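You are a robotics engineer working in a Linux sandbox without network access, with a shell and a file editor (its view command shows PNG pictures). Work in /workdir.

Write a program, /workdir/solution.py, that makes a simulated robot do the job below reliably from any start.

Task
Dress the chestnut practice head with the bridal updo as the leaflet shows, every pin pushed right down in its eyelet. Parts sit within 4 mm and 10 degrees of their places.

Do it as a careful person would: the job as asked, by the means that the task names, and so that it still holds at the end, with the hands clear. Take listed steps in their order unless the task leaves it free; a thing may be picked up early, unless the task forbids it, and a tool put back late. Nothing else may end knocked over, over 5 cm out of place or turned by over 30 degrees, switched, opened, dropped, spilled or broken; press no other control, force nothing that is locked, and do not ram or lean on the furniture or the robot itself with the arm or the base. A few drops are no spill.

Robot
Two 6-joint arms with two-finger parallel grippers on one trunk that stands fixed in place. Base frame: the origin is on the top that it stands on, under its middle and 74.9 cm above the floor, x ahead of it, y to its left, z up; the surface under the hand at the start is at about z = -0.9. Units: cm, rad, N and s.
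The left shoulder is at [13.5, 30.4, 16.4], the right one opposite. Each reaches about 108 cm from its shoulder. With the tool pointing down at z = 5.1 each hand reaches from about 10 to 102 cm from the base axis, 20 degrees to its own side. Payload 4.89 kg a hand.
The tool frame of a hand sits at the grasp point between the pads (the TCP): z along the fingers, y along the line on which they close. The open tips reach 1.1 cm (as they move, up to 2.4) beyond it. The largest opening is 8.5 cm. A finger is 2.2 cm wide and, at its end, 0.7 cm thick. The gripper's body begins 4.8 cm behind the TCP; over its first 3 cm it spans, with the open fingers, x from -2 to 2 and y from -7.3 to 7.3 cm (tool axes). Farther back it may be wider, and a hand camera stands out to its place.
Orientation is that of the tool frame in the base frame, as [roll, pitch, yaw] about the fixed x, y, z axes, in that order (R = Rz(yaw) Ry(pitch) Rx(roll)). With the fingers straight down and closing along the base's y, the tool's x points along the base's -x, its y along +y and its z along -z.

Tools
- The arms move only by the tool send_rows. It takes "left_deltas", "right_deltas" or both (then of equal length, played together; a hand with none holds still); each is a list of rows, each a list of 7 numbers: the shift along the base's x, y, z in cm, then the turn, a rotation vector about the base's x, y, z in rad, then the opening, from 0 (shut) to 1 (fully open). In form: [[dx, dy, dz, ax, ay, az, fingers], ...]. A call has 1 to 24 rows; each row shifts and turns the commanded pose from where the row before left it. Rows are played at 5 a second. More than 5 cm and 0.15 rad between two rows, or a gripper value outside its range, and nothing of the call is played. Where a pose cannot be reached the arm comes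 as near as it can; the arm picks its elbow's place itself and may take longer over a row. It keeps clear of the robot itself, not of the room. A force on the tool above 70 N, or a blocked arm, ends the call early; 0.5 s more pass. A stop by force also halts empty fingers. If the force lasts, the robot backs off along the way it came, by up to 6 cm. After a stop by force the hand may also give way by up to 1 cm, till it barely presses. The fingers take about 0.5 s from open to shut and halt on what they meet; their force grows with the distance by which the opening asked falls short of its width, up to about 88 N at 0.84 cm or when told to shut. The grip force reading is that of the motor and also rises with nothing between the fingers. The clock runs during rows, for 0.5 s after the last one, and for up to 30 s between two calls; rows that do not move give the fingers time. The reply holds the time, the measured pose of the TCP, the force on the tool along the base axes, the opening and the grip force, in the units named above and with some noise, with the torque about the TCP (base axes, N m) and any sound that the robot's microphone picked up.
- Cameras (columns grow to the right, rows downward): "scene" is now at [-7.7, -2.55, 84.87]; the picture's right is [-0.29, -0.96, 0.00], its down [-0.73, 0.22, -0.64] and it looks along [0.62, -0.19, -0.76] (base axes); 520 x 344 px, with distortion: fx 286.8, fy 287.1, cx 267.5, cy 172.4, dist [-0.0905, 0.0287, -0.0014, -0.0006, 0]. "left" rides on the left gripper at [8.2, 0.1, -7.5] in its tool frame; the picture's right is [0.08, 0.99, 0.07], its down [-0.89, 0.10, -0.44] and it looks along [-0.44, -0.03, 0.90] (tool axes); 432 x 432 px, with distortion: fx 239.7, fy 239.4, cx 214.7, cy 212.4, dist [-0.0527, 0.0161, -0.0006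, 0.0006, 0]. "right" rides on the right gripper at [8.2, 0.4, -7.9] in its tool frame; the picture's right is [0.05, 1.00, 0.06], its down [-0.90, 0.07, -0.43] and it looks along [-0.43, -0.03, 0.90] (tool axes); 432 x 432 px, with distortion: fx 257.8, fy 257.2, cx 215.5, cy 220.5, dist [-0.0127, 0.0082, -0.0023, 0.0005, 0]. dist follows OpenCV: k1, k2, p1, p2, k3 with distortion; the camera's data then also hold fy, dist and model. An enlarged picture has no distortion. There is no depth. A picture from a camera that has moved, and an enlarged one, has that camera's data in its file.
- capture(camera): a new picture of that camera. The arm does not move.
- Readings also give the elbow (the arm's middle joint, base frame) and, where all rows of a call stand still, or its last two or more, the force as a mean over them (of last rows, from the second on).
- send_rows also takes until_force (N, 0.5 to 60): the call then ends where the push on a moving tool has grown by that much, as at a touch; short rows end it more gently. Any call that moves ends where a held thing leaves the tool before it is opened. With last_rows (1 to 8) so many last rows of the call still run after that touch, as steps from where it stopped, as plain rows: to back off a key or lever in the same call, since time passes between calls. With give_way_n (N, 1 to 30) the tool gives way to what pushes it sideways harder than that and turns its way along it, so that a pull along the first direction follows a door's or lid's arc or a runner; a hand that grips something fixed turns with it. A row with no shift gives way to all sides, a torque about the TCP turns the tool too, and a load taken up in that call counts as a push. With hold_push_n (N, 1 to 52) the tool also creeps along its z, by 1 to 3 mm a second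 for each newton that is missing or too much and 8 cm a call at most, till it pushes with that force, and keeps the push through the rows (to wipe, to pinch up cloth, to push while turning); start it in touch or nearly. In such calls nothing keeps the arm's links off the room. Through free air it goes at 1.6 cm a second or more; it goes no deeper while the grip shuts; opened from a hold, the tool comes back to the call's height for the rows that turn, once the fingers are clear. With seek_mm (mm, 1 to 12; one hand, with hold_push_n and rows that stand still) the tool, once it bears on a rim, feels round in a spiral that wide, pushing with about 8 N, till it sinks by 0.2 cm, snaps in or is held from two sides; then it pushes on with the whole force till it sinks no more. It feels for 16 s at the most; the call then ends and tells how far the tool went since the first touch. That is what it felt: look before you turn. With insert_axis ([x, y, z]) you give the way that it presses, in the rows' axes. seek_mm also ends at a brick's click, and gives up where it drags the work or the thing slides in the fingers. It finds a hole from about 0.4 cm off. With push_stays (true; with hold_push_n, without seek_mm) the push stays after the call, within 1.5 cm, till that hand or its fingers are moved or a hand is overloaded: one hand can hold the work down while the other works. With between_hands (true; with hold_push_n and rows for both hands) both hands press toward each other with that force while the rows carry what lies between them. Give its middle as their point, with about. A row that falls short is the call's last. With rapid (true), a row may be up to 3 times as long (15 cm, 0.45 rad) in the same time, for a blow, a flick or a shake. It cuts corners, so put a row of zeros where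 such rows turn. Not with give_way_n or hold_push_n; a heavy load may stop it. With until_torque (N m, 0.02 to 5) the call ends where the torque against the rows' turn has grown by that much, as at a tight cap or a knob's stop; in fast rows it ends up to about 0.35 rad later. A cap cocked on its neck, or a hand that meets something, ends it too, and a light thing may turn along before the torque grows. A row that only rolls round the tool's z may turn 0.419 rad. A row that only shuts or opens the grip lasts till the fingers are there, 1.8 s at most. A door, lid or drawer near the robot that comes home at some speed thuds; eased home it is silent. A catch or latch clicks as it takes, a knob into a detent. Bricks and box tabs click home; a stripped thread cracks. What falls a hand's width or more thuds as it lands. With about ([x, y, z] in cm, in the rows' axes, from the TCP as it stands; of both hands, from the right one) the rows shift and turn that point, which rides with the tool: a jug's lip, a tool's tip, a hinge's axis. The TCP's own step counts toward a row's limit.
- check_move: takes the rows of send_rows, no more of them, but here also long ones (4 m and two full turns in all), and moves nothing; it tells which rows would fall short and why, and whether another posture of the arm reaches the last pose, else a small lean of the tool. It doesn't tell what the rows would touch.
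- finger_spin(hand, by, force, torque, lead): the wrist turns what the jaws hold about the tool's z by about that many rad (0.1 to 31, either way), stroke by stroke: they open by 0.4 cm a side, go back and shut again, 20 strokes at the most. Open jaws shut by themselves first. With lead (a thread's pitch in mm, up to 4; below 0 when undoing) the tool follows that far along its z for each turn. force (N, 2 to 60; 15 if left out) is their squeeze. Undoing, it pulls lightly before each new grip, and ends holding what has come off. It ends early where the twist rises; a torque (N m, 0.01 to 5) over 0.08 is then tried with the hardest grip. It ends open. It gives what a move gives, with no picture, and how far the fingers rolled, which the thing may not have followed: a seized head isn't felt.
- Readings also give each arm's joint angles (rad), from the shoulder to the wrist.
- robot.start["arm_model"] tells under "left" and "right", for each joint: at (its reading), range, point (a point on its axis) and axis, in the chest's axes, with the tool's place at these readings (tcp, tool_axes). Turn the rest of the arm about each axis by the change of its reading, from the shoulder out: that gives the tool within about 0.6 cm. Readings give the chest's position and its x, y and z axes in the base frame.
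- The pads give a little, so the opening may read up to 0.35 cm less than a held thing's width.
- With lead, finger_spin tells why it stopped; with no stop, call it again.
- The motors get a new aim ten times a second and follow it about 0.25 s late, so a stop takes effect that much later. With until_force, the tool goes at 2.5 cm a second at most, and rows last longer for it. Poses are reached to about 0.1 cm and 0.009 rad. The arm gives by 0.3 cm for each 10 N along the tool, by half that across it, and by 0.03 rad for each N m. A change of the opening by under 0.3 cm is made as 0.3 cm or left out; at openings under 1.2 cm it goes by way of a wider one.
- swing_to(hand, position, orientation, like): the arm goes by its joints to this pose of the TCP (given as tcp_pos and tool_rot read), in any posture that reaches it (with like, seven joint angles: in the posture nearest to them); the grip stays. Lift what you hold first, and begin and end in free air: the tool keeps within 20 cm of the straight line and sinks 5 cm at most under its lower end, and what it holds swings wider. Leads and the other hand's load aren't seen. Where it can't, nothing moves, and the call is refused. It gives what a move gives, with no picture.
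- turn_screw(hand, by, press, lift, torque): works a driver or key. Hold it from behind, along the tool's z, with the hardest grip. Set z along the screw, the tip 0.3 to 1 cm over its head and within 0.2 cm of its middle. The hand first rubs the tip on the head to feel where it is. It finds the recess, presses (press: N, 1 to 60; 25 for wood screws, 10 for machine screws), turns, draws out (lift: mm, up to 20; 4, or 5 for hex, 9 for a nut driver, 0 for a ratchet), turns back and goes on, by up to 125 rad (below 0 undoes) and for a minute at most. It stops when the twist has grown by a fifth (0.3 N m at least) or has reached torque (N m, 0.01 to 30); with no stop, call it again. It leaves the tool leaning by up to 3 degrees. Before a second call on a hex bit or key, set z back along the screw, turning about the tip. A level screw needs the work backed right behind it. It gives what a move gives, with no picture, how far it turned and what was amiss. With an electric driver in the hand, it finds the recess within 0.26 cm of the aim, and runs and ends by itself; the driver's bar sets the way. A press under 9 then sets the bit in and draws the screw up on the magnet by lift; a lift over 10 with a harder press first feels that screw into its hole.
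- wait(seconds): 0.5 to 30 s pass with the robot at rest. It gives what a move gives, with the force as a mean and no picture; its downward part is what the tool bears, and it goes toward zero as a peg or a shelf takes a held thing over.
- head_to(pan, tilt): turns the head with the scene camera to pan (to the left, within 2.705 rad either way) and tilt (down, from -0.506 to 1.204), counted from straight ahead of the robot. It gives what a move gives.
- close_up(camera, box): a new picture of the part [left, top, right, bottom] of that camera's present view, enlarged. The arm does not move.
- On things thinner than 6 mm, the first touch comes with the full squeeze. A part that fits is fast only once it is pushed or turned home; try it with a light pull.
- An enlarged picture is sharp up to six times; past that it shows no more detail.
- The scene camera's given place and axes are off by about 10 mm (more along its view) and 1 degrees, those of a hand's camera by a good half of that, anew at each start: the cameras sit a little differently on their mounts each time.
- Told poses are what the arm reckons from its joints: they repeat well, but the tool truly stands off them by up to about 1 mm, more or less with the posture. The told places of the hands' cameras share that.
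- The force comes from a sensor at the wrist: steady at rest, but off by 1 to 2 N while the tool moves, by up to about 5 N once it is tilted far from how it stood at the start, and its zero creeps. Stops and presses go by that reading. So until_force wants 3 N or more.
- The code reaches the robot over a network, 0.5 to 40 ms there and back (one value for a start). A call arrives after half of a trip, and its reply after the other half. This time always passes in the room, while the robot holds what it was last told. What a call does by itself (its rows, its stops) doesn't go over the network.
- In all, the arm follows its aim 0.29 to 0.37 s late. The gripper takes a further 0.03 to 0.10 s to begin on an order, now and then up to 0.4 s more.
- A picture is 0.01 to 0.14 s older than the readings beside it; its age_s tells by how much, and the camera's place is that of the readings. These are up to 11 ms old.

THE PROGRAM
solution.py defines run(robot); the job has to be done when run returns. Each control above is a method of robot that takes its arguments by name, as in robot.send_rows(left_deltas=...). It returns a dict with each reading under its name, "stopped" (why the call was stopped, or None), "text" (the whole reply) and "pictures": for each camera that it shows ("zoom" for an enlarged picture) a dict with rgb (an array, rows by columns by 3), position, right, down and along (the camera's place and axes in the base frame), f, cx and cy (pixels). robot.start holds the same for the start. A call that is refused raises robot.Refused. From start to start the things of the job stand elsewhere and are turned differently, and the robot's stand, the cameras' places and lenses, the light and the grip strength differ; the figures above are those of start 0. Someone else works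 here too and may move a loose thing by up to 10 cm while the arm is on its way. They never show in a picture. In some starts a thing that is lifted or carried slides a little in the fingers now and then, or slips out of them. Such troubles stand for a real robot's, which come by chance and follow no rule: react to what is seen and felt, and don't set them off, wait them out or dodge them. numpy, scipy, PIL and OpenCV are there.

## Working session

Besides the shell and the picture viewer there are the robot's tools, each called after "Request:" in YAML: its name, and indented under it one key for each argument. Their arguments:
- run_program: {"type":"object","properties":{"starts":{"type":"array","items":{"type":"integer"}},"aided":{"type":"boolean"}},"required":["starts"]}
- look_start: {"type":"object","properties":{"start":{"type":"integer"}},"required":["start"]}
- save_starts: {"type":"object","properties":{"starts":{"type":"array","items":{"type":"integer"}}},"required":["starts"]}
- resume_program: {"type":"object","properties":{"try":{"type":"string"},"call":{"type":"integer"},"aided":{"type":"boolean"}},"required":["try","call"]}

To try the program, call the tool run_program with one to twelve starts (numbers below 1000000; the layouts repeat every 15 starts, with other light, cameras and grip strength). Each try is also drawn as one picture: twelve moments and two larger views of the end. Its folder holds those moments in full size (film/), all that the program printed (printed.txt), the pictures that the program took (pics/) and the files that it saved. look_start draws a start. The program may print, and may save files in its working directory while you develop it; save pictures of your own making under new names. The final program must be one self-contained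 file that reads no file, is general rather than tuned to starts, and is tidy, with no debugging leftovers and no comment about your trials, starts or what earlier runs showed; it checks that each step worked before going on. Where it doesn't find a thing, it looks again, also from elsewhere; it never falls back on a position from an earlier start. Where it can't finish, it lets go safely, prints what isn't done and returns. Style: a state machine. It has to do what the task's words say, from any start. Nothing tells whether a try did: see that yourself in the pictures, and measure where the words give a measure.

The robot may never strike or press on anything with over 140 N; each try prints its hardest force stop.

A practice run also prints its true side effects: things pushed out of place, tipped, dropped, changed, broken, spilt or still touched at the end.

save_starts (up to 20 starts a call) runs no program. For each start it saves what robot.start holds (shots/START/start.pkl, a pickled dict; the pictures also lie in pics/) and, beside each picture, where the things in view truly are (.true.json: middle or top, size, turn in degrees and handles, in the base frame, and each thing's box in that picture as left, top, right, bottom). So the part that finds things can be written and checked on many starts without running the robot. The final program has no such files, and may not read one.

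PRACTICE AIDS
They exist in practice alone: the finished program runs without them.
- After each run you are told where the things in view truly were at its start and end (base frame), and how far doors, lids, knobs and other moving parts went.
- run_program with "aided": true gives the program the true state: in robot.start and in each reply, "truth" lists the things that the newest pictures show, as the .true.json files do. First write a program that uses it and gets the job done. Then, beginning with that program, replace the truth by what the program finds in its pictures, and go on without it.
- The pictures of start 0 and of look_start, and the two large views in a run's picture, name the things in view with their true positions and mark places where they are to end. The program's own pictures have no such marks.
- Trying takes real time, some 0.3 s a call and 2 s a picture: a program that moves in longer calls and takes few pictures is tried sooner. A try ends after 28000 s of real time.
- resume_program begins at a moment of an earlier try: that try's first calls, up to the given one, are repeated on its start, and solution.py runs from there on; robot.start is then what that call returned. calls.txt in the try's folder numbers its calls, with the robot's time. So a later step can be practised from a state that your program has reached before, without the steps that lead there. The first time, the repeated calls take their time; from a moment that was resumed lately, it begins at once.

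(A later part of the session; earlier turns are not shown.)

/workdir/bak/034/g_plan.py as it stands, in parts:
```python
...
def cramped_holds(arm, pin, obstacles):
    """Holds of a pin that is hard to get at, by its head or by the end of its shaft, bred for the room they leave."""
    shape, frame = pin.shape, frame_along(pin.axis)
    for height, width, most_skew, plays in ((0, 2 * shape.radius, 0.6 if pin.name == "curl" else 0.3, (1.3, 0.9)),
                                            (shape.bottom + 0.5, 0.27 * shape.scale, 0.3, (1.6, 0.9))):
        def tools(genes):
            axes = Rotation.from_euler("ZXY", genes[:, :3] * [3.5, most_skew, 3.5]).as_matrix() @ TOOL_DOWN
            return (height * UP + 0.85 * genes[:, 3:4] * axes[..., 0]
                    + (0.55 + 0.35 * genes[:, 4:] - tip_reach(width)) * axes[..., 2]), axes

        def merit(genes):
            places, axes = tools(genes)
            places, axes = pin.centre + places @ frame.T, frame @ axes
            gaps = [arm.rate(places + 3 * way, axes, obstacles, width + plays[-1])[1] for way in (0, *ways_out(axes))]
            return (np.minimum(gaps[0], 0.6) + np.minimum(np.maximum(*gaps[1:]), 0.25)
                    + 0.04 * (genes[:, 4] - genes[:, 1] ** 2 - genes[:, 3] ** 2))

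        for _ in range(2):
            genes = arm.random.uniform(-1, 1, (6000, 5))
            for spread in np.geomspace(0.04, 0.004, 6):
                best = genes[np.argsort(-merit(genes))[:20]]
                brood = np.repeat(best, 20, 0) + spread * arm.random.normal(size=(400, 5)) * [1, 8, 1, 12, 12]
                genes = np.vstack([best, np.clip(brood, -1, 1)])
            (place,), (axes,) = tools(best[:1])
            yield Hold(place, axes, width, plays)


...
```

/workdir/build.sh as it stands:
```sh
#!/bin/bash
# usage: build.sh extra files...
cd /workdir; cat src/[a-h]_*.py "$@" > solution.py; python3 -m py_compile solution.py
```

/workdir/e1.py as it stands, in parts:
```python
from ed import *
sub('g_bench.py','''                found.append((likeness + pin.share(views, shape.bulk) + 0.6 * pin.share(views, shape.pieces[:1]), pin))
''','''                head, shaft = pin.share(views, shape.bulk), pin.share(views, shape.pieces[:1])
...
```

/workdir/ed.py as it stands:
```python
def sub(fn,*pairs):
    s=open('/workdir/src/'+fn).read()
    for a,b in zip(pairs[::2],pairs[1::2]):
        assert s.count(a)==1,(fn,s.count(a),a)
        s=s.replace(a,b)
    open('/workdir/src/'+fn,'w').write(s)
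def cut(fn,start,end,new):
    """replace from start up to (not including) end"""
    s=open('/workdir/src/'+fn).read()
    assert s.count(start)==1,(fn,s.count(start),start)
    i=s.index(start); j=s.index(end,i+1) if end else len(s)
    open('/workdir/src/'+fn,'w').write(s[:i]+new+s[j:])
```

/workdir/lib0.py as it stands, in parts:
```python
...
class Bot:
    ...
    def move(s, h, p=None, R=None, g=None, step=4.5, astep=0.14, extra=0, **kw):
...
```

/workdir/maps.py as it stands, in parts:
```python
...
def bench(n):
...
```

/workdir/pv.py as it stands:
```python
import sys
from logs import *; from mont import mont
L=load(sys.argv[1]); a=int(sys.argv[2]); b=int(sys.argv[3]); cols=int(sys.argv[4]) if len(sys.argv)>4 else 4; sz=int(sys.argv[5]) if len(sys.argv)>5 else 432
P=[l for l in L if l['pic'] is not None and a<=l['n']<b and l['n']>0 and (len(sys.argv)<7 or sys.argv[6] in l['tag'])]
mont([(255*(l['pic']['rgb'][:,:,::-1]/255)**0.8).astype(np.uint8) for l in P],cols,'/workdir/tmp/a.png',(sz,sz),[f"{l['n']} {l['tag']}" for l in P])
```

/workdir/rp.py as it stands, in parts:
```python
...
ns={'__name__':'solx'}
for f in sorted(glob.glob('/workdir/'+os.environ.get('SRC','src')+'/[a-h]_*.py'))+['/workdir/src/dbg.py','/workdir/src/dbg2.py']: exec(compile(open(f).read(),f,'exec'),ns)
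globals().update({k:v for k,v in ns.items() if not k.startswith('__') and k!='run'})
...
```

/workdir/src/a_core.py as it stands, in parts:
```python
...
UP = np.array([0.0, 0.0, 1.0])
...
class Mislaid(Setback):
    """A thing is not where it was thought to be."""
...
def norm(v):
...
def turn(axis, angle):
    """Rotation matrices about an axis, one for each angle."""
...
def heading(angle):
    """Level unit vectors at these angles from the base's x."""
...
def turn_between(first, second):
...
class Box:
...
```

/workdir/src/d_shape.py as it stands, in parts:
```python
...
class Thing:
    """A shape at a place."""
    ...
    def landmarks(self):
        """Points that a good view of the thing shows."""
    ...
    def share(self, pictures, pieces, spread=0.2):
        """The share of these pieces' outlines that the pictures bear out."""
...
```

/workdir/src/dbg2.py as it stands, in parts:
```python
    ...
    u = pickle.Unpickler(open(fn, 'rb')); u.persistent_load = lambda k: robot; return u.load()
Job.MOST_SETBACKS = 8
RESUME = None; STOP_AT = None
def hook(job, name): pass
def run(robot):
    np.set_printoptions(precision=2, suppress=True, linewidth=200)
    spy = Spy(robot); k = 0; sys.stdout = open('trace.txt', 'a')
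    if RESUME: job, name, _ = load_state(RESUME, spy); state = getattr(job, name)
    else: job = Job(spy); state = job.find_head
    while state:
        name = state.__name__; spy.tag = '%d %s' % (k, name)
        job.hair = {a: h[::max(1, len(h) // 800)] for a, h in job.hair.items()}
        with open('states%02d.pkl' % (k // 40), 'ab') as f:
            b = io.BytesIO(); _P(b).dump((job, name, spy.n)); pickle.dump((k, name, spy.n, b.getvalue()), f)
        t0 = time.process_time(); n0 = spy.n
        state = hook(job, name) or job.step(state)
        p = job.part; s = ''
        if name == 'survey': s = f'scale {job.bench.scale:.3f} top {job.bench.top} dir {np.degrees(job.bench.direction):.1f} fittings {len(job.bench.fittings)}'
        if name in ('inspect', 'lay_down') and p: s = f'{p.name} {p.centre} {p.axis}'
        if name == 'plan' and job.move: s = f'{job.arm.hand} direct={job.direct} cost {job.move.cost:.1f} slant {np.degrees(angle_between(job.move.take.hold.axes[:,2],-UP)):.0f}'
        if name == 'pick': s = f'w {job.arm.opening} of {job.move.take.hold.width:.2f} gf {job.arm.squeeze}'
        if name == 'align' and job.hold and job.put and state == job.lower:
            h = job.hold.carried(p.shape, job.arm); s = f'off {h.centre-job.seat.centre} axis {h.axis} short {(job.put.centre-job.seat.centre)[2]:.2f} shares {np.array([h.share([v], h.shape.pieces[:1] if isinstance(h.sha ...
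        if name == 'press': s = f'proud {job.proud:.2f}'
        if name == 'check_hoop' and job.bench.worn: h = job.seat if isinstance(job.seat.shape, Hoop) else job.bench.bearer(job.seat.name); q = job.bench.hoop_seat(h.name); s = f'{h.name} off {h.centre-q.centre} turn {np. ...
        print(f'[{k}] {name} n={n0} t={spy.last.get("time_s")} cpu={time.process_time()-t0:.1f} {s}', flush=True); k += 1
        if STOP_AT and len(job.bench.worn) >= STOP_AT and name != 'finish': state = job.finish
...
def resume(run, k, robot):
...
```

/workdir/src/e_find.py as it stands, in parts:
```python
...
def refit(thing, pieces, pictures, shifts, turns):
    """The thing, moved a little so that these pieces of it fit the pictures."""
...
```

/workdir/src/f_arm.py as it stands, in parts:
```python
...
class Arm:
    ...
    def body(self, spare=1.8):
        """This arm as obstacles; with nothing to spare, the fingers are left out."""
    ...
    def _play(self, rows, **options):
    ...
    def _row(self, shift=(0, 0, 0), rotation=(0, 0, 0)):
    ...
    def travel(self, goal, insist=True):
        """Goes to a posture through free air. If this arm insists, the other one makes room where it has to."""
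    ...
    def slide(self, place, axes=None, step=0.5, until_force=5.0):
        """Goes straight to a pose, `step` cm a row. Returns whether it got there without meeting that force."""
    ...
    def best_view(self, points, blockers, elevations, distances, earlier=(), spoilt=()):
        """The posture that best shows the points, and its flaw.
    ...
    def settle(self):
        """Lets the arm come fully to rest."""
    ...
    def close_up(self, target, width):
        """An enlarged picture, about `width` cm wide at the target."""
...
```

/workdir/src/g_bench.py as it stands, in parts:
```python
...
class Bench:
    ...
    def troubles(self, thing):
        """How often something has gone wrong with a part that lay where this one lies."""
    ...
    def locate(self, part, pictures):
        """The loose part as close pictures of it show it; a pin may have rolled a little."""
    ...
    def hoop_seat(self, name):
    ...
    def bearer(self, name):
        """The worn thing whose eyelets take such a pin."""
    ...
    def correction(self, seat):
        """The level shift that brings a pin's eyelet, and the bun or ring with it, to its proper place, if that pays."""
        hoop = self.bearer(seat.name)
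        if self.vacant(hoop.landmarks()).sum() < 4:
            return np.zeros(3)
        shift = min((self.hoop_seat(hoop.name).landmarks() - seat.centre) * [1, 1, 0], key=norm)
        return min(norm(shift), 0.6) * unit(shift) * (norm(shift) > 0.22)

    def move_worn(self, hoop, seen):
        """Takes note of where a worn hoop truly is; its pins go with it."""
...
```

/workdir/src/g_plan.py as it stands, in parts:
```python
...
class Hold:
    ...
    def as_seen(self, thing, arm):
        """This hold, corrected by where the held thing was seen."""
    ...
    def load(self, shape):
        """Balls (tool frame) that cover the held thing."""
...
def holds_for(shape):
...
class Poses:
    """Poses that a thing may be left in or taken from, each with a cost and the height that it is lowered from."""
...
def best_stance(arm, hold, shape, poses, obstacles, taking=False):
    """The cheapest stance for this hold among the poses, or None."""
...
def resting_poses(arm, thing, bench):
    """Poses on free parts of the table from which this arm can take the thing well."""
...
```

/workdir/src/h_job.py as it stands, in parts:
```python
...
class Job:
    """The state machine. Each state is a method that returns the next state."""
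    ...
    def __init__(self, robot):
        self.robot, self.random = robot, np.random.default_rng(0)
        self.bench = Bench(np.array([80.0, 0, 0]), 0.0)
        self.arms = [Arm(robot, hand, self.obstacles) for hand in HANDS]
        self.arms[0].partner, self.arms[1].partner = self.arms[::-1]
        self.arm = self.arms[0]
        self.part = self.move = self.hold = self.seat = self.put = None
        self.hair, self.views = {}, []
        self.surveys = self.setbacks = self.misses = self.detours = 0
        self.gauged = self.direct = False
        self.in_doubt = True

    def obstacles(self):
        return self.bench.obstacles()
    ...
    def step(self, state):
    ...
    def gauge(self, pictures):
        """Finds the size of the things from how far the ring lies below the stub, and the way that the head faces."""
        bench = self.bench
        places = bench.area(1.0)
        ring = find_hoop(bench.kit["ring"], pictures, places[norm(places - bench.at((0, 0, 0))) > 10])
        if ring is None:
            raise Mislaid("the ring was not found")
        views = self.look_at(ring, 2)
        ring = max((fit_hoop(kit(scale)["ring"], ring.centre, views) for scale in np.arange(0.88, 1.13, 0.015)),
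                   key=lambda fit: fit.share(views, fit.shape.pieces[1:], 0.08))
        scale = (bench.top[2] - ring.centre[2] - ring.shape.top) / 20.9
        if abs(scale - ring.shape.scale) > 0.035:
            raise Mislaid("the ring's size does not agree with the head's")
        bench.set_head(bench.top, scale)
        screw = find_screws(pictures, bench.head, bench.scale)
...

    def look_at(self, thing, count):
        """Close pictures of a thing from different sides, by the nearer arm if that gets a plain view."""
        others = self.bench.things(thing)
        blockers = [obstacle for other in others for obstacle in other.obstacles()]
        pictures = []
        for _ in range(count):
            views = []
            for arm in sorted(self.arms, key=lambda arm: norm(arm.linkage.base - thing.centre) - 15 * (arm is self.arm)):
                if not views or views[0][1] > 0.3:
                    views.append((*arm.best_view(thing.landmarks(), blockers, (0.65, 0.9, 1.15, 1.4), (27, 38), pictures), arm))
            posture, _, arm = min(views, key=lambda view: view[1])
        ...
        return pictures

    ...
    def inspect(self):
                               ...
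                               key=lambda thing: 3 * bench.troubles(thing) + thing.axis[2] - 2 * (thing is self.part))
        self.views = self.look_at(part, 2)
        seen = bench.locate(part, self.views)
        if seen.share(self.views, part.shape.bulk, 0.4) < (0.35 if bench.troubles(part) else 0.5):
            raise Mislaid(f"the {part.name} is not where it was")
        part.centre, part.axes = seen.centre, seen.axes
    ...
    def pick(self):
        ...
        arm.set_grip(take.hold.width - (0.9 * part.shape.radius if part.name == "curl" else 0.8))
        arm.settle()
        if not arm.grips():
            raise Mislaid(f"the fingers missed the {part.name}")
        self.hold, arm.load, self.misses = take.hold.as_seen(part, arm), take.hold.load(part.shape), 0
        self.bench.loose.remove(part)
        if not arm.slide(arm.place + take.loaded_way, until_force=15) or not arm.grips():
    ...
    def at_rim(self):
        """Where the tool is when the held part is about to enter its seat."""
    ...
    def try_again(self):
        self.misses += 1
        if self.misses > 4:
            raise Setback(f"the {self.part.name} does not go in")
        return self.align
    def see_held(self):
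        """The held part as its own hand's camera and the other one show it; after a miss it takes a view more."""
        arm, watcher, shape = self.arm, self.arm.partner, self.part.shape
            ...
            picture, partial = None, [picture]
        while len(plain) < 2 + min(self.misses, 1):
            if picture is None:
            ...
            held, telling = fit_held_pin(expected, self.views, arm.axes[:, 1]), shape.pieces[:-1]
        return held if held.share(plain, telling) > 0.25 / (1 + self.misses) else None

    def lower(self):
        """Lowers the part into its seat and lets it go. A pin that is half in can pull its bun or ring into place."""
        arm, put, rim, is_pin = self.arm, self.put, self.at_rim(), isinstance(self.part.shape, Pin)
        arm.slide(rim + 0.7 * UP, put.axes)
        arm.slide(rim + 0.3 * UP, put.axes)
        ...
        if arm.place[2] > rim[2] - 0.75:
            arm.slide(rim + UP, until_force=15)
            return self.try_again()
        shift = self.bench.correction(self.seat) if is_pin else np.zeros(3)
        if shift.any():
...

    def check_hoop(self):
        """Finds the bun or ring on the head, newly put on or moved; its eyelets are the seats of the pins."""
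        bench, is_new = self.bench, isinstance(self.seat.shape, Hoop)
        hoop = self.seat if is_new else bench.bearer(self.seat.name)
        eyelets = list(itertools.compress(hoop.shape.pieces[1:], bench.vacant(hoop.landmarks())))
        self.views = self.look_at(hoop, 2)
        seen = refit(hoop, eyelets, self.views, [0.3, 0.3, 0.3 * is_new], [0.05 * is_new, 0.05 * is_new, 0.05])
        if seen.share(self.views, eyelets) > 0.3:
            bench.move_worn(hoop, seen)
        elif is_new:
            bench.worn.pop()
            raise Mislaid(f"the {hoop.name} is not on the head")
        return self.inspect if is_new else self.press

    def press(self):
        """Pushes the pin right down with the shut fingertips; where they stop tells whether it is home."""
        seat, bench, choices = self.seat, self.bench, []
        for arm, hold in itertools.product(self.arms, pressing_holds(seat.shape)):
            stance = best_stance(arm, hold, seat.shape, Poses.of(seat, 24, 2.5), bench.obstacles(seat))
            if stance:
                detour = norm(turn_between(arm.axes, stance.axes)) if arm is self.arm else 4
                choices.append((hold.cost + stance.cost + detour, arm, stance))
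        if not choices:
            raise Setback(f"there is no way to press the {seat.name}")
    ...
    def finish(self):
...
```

```bash
cd /workdir && python - <<'E'
from ed import *
sub('g_bench.py','.sum() < 4:','.sum() < 2:')
sub('h_job.py','''        self.hair, self.views = {}, []
''','''        self.hair, self.views, self.shaken = {}, [], set()
''',
'''    def look_at(self, thing, count):
        """Close pictures of a thing from different sides, by the nearer arm if that gets a plain view."""
''','''    def look_at(self, thing, points):
        """Close pictures of a thing from two sides, by the nearer arm if that gets a plain view of the points."""
''',
'for _ in range(count):\n            views = []','for _ in range(2):\n            views = []',
'arm.best_view(thing.landmarks(), blockers','arm.best_view(points, blockers',
'self.look_at(ring, 2)','self.look_at(ring, ring.landmarks())',
'''        self.views = self.look_at(part, 2)
        seen = bench.locate(part, self.views)
        if seen.share(self.views, part.shape.bulk, 0.4) < (0.35 if bench.troubles(part) else 0.5):
''','''        is_pin = isinstance(part.shape, Pin)
        if is_pin and bench.bearer(part.name) in self.shaken:
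            self.see_worn(bench.bearer(part.name))
        self.views = self.look_at(part, part.landmarks())
        seen = bench.locate(part, self.views)
        bulk, shaft = seen.share(self.views, part.shape.bulk, 0.4), is_pin * seen.share(self.views, part.shape.pieces[:1])
        if bulk * (1 + 2.5 * shaft) < (0.35 if bench.troubles(part) else 0.5):
''',
'''        arm.settle()
        if self.part:
''','''        arm.settle()
        self.shaken = set(self.bench.worn[:2])
        if self.part:
''')
cut('h_job.py','    def check_hoop(self):','    def press(self):','''    def check_hoop(self):
        """Makes sure that the bun or ring is on the head. The ring may have turned the bun on its way down."""
        self.shaken = set(self.bench.worn)
        if not self.see_worn(self.seat, is_new=True):
            self.bench.worn.pop()
            raise Mislaid(f"the {self.seat.name} is not on the head")
        return self.inspect

    def see_worn(self, hoop, is_new=False):
        """Finds how the bun or ring sits on the head by its free eyelets. Returns whether they were seen."""
        vacant = self.bench.vacant(hoop.landmarks())
        eyelets = list(itertools.compress(hoop.shape.pieces[1:], vacant))
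        self.views = self.look_at(hoop, hoop.landmarks()[vacant])
        fits = [refit(Thing(hoop.shape, hoop.centre, turn(UP, part * hoop.shape.pitch) @ hoop.axes), eyelets, self.views,
                      [0.3, 0.3, 0.3 * is_new], [0.05 * is_new, 0.05 * is_new, 0.05]) for part in np.linspace(-0.3, 0.3, 5)]
        seen = max(fits, key=lambda fit: fit.share(self.views, eyelets) - 0.3 * norm(fit.centre - hoop.centre))
        if seen.share(self.views, eyelets) < 0.3:
            return False
        self.bench.move_worn(hoop, seen)
        self.shaken.discard(hoop)
        return True

''')
sub('h_job.py','''        self.detours = 0
        return self.press if is_pin and not shift.any() else self.check_hoop
''','''        self.detours = 0
        if shift.any():
            self.see_worn(self.bench.bearer(self.seat.name))
        return self.press if is_pin else self.check_hoop
''')
s=open('src/dbg2.py').read()
i=s.index("        if name == 'check_hoop'"); j=s.index('\n',i)+1
s=s[:i]+s[j:]
s=s.replace("def hook(job, name): pass","""def hook(job, name): pass
if hasattr(Job, 'see_worn'):
    _sw = Job.see_worn
    def _see_worn(job, h, is_new=False):
        r = _sw(job, h, is_new); q = job.bench.hoop_seat(h.name); v = job.bench.vacant(h.landmarks())
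        print(f'HOOP {h.name} {r} off {h.centre-q.centre} turn {np.degrees(turn_between(q.axes,h.axes))} worst {norm(h.landmarks()-q.landmarks()).max():.2f} vacant {v.sum()} share {h.share(job.views, list(itertools.compress(h.shape.pieces[1:], v))):.2f}'); return r
    Job.see_worn = _see_worn; Job.shaken = set()""")
open('src/dbg2.py','w').write(s)
E
cat ts.py; sed -n '88,95p' runs/036_start29/trace.txt | cut -c1-150
```

```text
import sys,glob,re
for d in sorted(glob.glob(f'/workdir/runs/{sys.argv[1]}_start*'),key=lambda d:int(d.split('start')[1])):
    if len(sys.argv)>2 and d.split('start')[1] not in sys.argv[2:]: continue
    L=open(d+'/trace.txt').read().split('\n'); out=[]; prouds=[]; part=''; lows=0; lays=0; cpu=0
    for i,l in enumerate(L):
        m=re.match(r'\[(\d+)\] (\w+) n=(\d+) t=(\S+) cpu=(\S+) ?(.*)',l)
        if m:
            k,name,n,t,c,rest=m.groups(); cpu=max(cpu,float(c))
            if name=='inspect': part=re.sub(' +',' ',rest); lows=0
            if name=='press' and rest: prouds.append(float(rest.split()[1]))
            if name in('check_hoop','review'): out.append(f'  [{k}] '+re.sub(' +',' ',rest))
            if name=='lay_down': lays+=1
            if name=='lower':
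                lows+=1
                if lows>1: out.append(f'  [{k}] n={n} lower again {part.split()[0]}')
            if L[i-1].startswith('Setback'): out.append(f'  [{k}] n={n} '+L[i-1][11:].replace('the commanded pose is now the measured one','')[:110]+' | '+part)
        elif l.startswith('Not done'): out.append('  '+l)
    print(d.split('/')[-1],f'presses {len(prouds)} proud {min(prouds,default=0)}..{max(prouds,default=0)} laydowns {lays} maxcpu {cpu}'); print('\n'.join(out))
[86] pick n=669 t=1079.7 cpu=0.0 w 1.97 of 2.07 gf 47.4
[87] carry n=678 t=1083.0 cpu=0.0 
[88] align n=679 t=1103.3 cpu=0.5 
[89] align n=691 t=None cpu=0.6 off [0.19 0.23 2.88] axis [-0.   -0.01  1.  ] short 0.10 shares [0.15 0.88 0.84 0.73]
[90] lower n=703 t=1127.6 cpu=0.0 
[91] press n=709 t=1144.8 cpu=0.1 proud 0.01
[92] inspect n=715 t=None cpu=0.3 curl [ 65.69 -49.55   1.29] [-0.99  0.11  0.01]
[93] plan n=721 t=None cpu=0.2 right direct=True cost 3.2 slant 60
```

```bash
cd /workdir && sed -i "s/        elif l.startswith('Not done'): out.append('  '+l)/        elif l.startswith(('Not done','HOOP')): out.append('  '+re.sub(' +',' ',l))/; s/if name in('check_hoop','review')/if name in('review',)/" ts.py && cat > src/x.py <<'E'
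def drive(job, state, until):
    k = 0; spy = job.robot
    while state and not until(job, state.__name__):
        name = state.__name__; state = job.step(state); p = job.part
        print(name, spy.n, (p.centre, p.axis) if name in ('inspect', 'lay_down') else (job.arm.opening, job.arm.squeeze, job.move.take.hold.width) if name == 'pick' else '')
def run(robot):
    t = robot.start['time_s']
    if t > 1100:
        job = resume('036_29', 92, robot); job.shaken = set(job.bench.worn[:1])
        drive(job, job.inspect, lambda j, s: len(j.bench.worn) >= 14 and s == 'inspect'); job.finish()
    elif t > 700:
        job = resume('036_30', 60, robot)
        drive(job, job.inspect, lambda j, s: s == 'press'); job.finish()
    else:
        job = resume('036_32', 26, robot); arm = job.arm; rim = job.at_rim(); put = job.put
        arm.slide(rim + 0.7 * UP, put.axes); arm.slide(rim + 0.3 * UP, put.axes); arm.settle(); print(arm.place - rim, arm.force, job.robot.last['left_torque'])
        for i in range(7):
            arm._play([arm._row((0, 0, -0.15))]); arm.settle(); print(arm.place - rim, arm.force, job.robot.last['left_torque'], arm.opening, 'leant' in job.robot.last['text'])
            if norm(arm.force) > 9: break
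        w = arm.partner; pics = []
        for i in range(3):
            q, _ = w.best_view((arm.place + [2, 0, -2.5])[None], job.bench.obstacles()[1:], (0.1, 0.3, 0.8), (24, 32), pics); w.travel(q); pics.append(w.close_up(job.bench.top + UP, 18))
        arm.close_up(job.bench.top + UP, 18)
E
./build.sh src/dbg.py src/dbg2.py src/x.py; grep -n "^465\|^714\|^ *28[6-9]\|^ *29[0-3]" runs/036_start32/calls.txt | cut -c1-100; python show.py runs/036_start32 288 293 | cut -c1-80; sed -n '464,466p' runs/036_start30/calls.txt | cut -c1-100;  python show.py runs/036_start30 464 467 | cut -c1-80
```

```text
286:286 460.4 s close_up
287:287 464.5 s send_rows
288:288 465.6 s send_rows
289:289 465.7 s close_up
290:290 467.8 s send_rows
291:291 468.9 s send_rows
292:292 469.0 s close_up
293:293 470.2 s send_rows
465:465 740.9 s close_up
714:714 1177.2 s send_rows
288 25 align send_ r t=465.6 n=2 d=[0. 0. 0.] g=8.50  -> [77.65, -13.46, 35.83] 
289 25 align close 
290 25 align send_ r t=467.8 n=7 d=[-2.86  3.73  4.52] g=8.50  -> [74.75, -9.68,
291 25 align send_ r t=468.9 n=2 d=[0. 0. 0.] g=8.50  -> [74.75, -9.69, 40.35] F
292 25 align close 
464 771.6 s send_rows
465 773.6 s send_rows
466 776.5 s send_rows
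464 59 press send_ l t=771.6 n=17 d=[ 0.01 -0.04 -3.31] g=0.00 {'until_force': 6
465 59 press send_ l t=773.6 n=6 d=[-0.01  0.05  2.56] g=0.00 {'until_force': 15
466 60 inspect send_ l t=776.5 n=11 d=[15.21 31.81 -7.95] g=0.00  -> [89.76, 16.
```

Request:
resume_program:
  try: "036_start32"
  call: 292

```text
start 32: the program ran to its end; ended at 499 s after 27 calls; force stops 0; side effects: updo plait is still touched; picture: runs/037_start32/film.png
truly, at the start (base frame, cm): hair bun middle [82.8, -11.8, 0.9], turned -110.0 degrees; plait ring middle [57.6, 14.5, 0.3], turned 69.0 degrees; pin curl middle [81.5, -19.1, 0.5], turned -18.0 degrees; pin curl middle [73.7, -33.1, 1.4], turned -127.0 degrees; pin curl middle [67.9, -17.9, 1.4], turned -66.0 degrees; pin curl middle [66.6, -10.8, 1.4], turned -175.0 degrees; pin curl middle [86.3, -41.2, 1.4], turned -36.0 degrees; pearl pin middle [83.2, 19.3, 2.6], turned 167.0 degrees; blossom pin middle [78.1, 19.0, 2.4], turned 129.0 degrees; pearl pin middle [82.8, 24.4, 2.6], turned -57.0 degrees; blossom pin middle [77.8, 24.0, 2.4], turned -48.0 degrees; pearl pin middle [82.5, 29.4, 2.6], turned -156.0 degrees; blossom pin middle [77.4, 29.1, 2.4], turned 144.0 degrees; pearl pin middle [82.2, 34.5, 2.6], turned 10.0 degrees; blossom pin middle [77.1, 34.1, 2.4], turned 173.0 degrees; rose pin middle [75.4, -28.6, 0.1], turned -142.0 degrees
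truly, at the end (base frame, cm): hair bun middle [77.2, 1.0, 23.1], turned -123.0 degrees; plait ring middle [77.3, 1.0, 25.0], turned 48.0 degrees; pin curl middle [73.7, -33.1, 1.4], turned -127.0 degrees; pin curl middle [67.9, -17.9, 1.4], turned -66.0 degrees; pin curl middle [66.6, -10.8, 1.4], turned -175.0 degrees; pin curl middle [86.3, -41.2, 1.4], turned -36.0 degrees; pearl pin middle [83.2, 19.3, 2.6], turned 167.0 degrees; blossom pin middle [78.1, 19.0, 2.4], turned 129.0 degrees; pearl pin middle [82.8, 24.4, 2.6], turned -57.0 degrees; blossom pin middle [77.8, 24.0, 2.4], turned -48.0 degrees; pearl pin middle [82.5, 29.4, 2.6], turned -156.0 degrees; blossom pin middle [77.4, 29.1, 2.4], turned 144.0 degrees; pearl pin middle [82.2, 34.5, 2.6], turned 10.0 degrees; blossom pin middle [77.1, 34.1, 2.4], turned 173.0 degrees; rose pin middle [75.4, -28.6, 0.1], turned -142.0 degrees; pin holder middle [80.1, 26.7, 0.9], turned 94.0 degrees
[-0.04 -0.05  0.28] [ 0.6 -0.6 -1.1] [0.09, 0.06, 0.06]
[-0.04 -0.05  0.15] [ 0.6 -0.3 -1.1] [0.06, 0.07, 0.04] 2.56 False
[-0.05 -0.03 -0.07] [ 0.8 -0.4 -1.3] [0.07, 0.07, 0.04] 2.56 False
[-0.05 -0.03 -0.19] [ 0.8 -0.3 -1.3] [0.05, 0.08, 0.04] 2.56 False
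[-0.06 -0.04 -0.26] [-0.2 -0.2  0.3] [0.04, 0.03, 0.05] 2.56 False
[-0.14 -0.03 -0.35] [-1.4  0.2  2.3] [0.03, 0.05, 0.03] 2.56 False
[-0.11 -0.03 -0.47] [-2.2  0.1  3.1] [0.08, 0.05, 0.05] 2.56 False
[-0.2  -0.01 -0.56] [-2.9  0.4  3.8] [0.05, 0.08, 0.03] 2.56 False
```

Request:
resume_program:
  try: "036_start30"
  call: 465

```text
start 30: the program ran to its end; ended at 872 s after 54 calls; force stops 0; side effects: none; picture: runs/038_start30/film.png
truly, at the start (base frame, cm): hair bun middle [63.2, -26.2, 0.7], turned -125.0 degrees; plait ring middle [66.1, 6.3, 0.1], turned 84.0 degrees; pin curl middle [54.5, -37.6, 1.1], turned 35.0 degrees; pin curl middle [80.0, -50.0, 0.3], turned 37.0 degrees; pin curl middle [68.1, -66.3, 1.1], turned -159.0 degrees; pin curl middle [79.4, -42.6, 0.3], turned -39.0 degrees; pin curl middle [61.3, -42.6, 1.1], turned 85.0 degrees; pearl pin middle [89.9, 4.1, 2.1], turned 127.0 degrees; blossom pin middle [85.9, -0.8, -0.3], turned 16.0 degrees; pearl pin middle [91.8, 8.0, 2.1], turned 148.0 degrees; blossom pin middle [87.8, 10.0, 1.9], turned -54.0 degrees; pearl pin middle [93.8, 12.0, 2.1], turned 137.0 degrees; rose pin middle [60.3, -52.5, -0.1], turned 79.0 degrees; leaflet middle [39.9, -44.1, 12.5], turned 74.0 degrees
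truly, at the end (base frame, cm): hair bun middle [77.4, -20.5, 20.1], turned -142.0 degrees; plait ring middle [77.6, -20.4, 18.6], turned 120.0 degrees; pin curl middle [54.5, -37.6, 1.1], turned 35.0 degrees; pin curl middle [80.0, -50.0, 0.3], turned 37.0 degrees; pin curl middle [68.1, -66.3, 1.1], turned -159.0 degrees; pin curl middle [79.4, -42.6, 0.3], turned -39.0 degrees; pin curl middle [61.3, -42.6, 1.1], turned 85.0 degrees; pearl pin middle [72.2, -18.9, 19.6], turned 125.0 degrees; blossom pin middle [74.7, -15.5, 19.4], turned -59.0 degrees; pearl pin middle [76.0, -25.9, 19.6], turned 23.0 degrees; blossom pin middle [87.8, 10.0, 1.9], turned -54.0 degrees; pearl pin middle [83.1, -21.9, 19.6], turned -108.0 degrees; blossom pin middle [72.6, -23.2, 19.4], turned -7.0 degrees; rose pin middle [60.3, -52.5, -0.1], turned 79.0 degrees; leaflet middle [39.9, -44.1, 12.5], turned 74.0 degrees
inspect 7 (array([93.91, 21.27,  0.04]), array([ 0.73, -0.55,  0.4 ]))
plan 7 
pick 16 (1.2, 52.4, np.float64(1.217949758321454))
carry 17 
lay_down 21 (array([70.7 , 21.9 ,  0.06]), array([ 0.5 ,  0.86, -0.  ]))
inspect 27 (array([70.48, 21.43, -0.16]), array([0.47, 0.82, 0.33]))
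plan 27 
pick 36 (1.77, 52.3, np.float64(1.8737688589560832))
carry 37 
align 46 
lower 52
```

Request:
resume_program:
  try: "036_start29"
  call: 714

```text
start 29: the program ran to its end; ended at 1582 s after 244 calls; force stops 0; side effects: none; picture: runs/039_start29/film.png
truly, at the start (base frame, cm): hair bun middle [55.8, -18.1, 1.7], turned 41.0 degrees; plait ring middle [47.0, 11.4, 1.1], turned 84.0 degrees; pin curl middle [55.0, -38.3, 1.3], turned 66.0 degrees; pin curl middle [60.4, -32.0, 1.3], turned -4.0 degrees; pin curl middle [67.0, -49.7, 1.3], turned 84.0 degrees; pin curl middle [81.6, -45.9, 1.3], turned 153.0 degrees; pin curl middle [82.1, -20.3, 1.3], turned -61.0 degrees; pearl pin middle [79.4, 14.9, 3.3], turned 102.0 degrees; blossom pin middle [74.5, 15.5, 3.1], turned 1.0 degrees; pearl pin middle [80.0, 19.8, 3.3], turned 35.0 degrees; blossom pin middle [75.1, 20.4, 3.1], turned 132.0 degrees; pearl pin middle [80.5, 24.6, 3.3], turned 173.0 degrees; blossom pin middle [75.7, 25.2, 3.1], turned -157.0 degrees; pearl pin middle [81.1, 29.5, 3.3], turned -62.0 degrees; blossom pin middle [76.3, 30.1, 3.1], turned 156.0 degrees; rose pin middle [70.6, -20.1, 0.9], turned -2.0 degrees
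truly, at the end (base frame, cm): hair bun middle [70.4, -5.3, 23.1], turned 14.0 degrees; plait ring middle [70.4, -5.4, 21.5], turned 44.0 degrees; pin curl middle [73.4, -4.6, 24.4], turned -131.0 degrees; pin curl middle [68.4, -7.8, 24.4], turned 59.0 degrees; pin curl middle [67.4, -4.2, 24.4], turned -97.0 degrees; pin curl middle [72.1, -7.9, 24.4], turned 62.0 degrees; pin curl middle [55.6, -21.0, 1.3], turned 30.0 degrees; pearl pin middle [70.2, -11.6, 22.6], turned 111.0 degrees; blossom pin middle [74.9, -1.0, 22.4], turned 2.0 degrees; pearl pin middle [64.2, -5.2, 22.6], turned 83.0 degrees; blossom pin middle [65.9, -9.8, 22.4], turned 55.0 degrees; pearl pin middle [70.6, 0.8, 22.6], turned 135.0 degrees; blossom pin middle [66.1, -0.9, 22.4], turned 27.0 degrees; pearl pin middle [76.7, -5.5, 22.6], turned 60.0 degrees; blossom pin middle [74.8, -9.9, 22.4], turned -134.0 degrees; rose pin middle [70.6, -20.1, 0.9], turned -2.0 degrees
HOOP bun True off [0.19 0.08 0.04] turn [-0.05 -0.16 -7.07] worst 0.58 vacant 5 share 0.57
inspect 13 (array([ 65.7 , -49.58,   1.27]), array([-1.  ,  0.09,  0.02]))
plan 13 
pick 22 (1.83, 23.7, np.float64(2.6737571654280536))
carry 24 
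align 37 
align 52 
HOOP bun True off [ 0.04 -0.06  0.04] turn [-0.04 -0.16 -2.45] worst 0.21 vacant 4 share 0.66
lower 65 
press 69 
inspect 75 (array([ 83.33, -19.63,   1.19]), array([ 0.87,  0.49, -0.  ]))
plan 75 
pick 84 (1.83, 22.3, np.float64(2.6737571654280536))
carry 85 
lay_down 89 (array([ 54.99, -19.84,   1.44]), array([-0.5 ,  0.87,  0.01]))
inspect 95 (array([ 53.8 , -37.76,   1.25]), array([-0.9 ,  0.43, -0.  ]))
plan 95 
pick 106 (1.8, 27.1, np.float64(2.6737571654280536))
carry 108 
align 117 
lower 123 
press 127 
inspect 133 (array([ 80.97, -47.21,   1.21]), array([-0.46, -0.89, -0.  ]))
plan 133 
pick 142 (0.23, 73.1, np.float64(0.2798117963820056))
carry 144 
lay_down 148 (array([ 54.37, -40.92,   1.4 ]), array([ 0.,  1., -0.]))
inspect 154 (array([ 54.1 , -41.07,   1.33]), array([-0.09,  1.  ,  0.02]))
plan 154 
pick 163 (1.8, 27.1, np.float64(2.6737571654280536))
carry 165 
align 176 
align 185 
lower 191 
press 195 
inspect 201 (array([ 60.53, -30.7 ,   1.27]), array([0.09, 1.  , 0.02]))
plan 201 
pick 210 (1.8, 26.7, np.float64(2.6737571654280536))
carry 211 
align 222 
align 232 
lower 238 
press 242
```

```bash
cd /workdir; python pv.py runs/037_start32 0 40 4 400
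```

```text
(no output)
```

View /workdir/tmp/a.png

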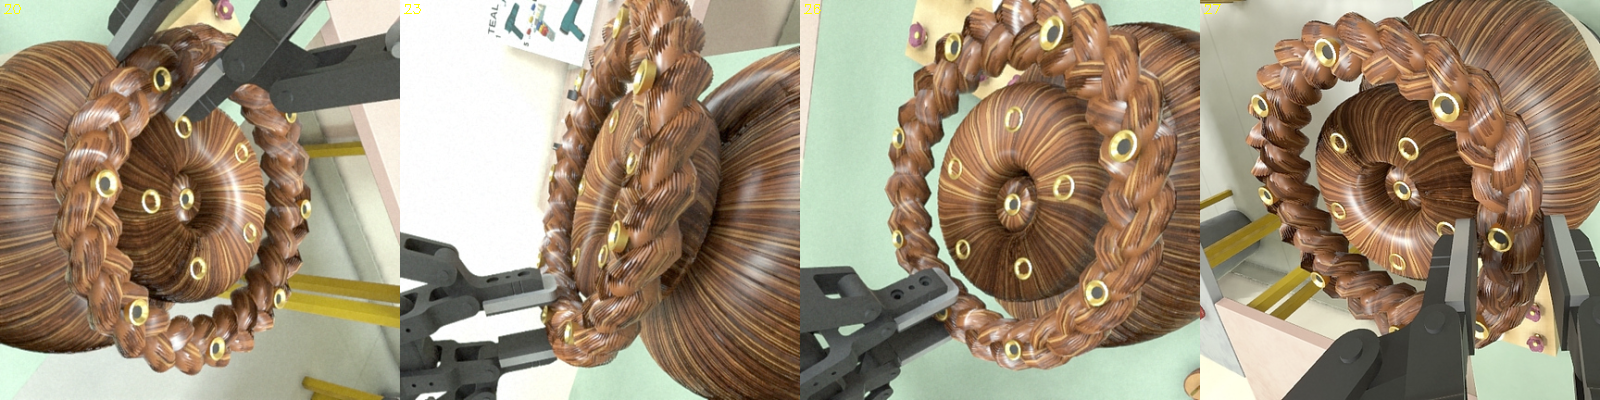

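```bash
cd /workdir && python - <<'E'
from ed import *
sub('h_job.py','self.surveys = self.setbacks = self.misses = self.detours = 0','self.surveys = self.setbacks = self.retries = self.misses = self.detours = 0',
'''        self.hold, arm.load, self.misses = take.hold.as_seen(part, arm), take.hold.load(part.shape), 0
''','''        self.hold, arm.load = take.hold.as_seen(part, arm), take.hold.load(part.shape)
        self.retries = self.misses = 0
''',
'''        self.misses += 1
        if self.misses > 4:
''','''        self.retries += 1
        if self.retries > 5:
''','after a miss it takes a view more','for a retry it takes a view more',
'2 + min(self.misses, 1)','2 + min(self.retries, 1)','0.25 / (1 + self.misses)','0.25 / (1 + self.retries)',
'''        """Lowers the part into its seat and lets it go. A pin that is half in can pull its bun or ring into place."""
        arm, put, rim, is_pin = self.arm, self.put, self.at_rim(), isinstance(self.part.shape, Pin)
''','''        """Lowers the part into its seat, after each miss a little to another side, and lets it go.

        A pin that is half in pulls its bun or ring into place, if that sits askew.
        """
        arm, put, is_pin = self.arm, self.put, isinstance(self.part.shape, Pin)
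        rim = self.at_rim() + min(0.11 * self.misses, 0.24) * heading(2.4 * self.misses)
''',
'''            arm.slide(rim + UP, until_force=15)
''','''            arm.slide(rim + UP, until_force=15)
            self.misses += 1
''',
'''                    views.append((*arm.best_view(points, blockers, (0.65, 0.9, 1.15, 1.4), (27, 38), pictures), arm))
''','''                    in_the_way = blockers + arm.partner.body(0)
                    views.append((*arm.best_view(points, in_the_way, (0.65, 0.9, 1.15, 1.4), (27, 38), pictures), arm))
''')
sub('dbg2.py','Job.shaken = set()','Job.shaken = set(); Job.retries = 0','Job.MOST_SETBACKS = 8','Job.MOST_SETBACKS = 14')
E
cat > t19.py <<'E'
from rp import *
j=job('036_30',61); t=j.part; a=j.arms[0]
P=Poses(np.zeros((0,3)),np.zeros((0,3,3)),np.zeros(0),4.0)
print(best_stance(a,holds_for(t.shape)[0],t.shape,P,j.bench.obstacles()))
j.bench.unseen=[Box([60,0,0],np.eye(3),[200,200,30])]
P=resting_poses(a,t,j.bench); print(len(P.frames))
E
python t19.py 2>&1 | tail -8
```

```text
None
0
```

```bash
cd /workdir && ./build.sh src/dbg.py src/dbg2.py && python -m pyflakes solution.py 2>/dev/null | head; mkdir -p bak/040 && cp src/*.py bak/040/; df -h . | tail -1
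```

```text
/dev/vda        252G  6.5G   75G   8% /
```

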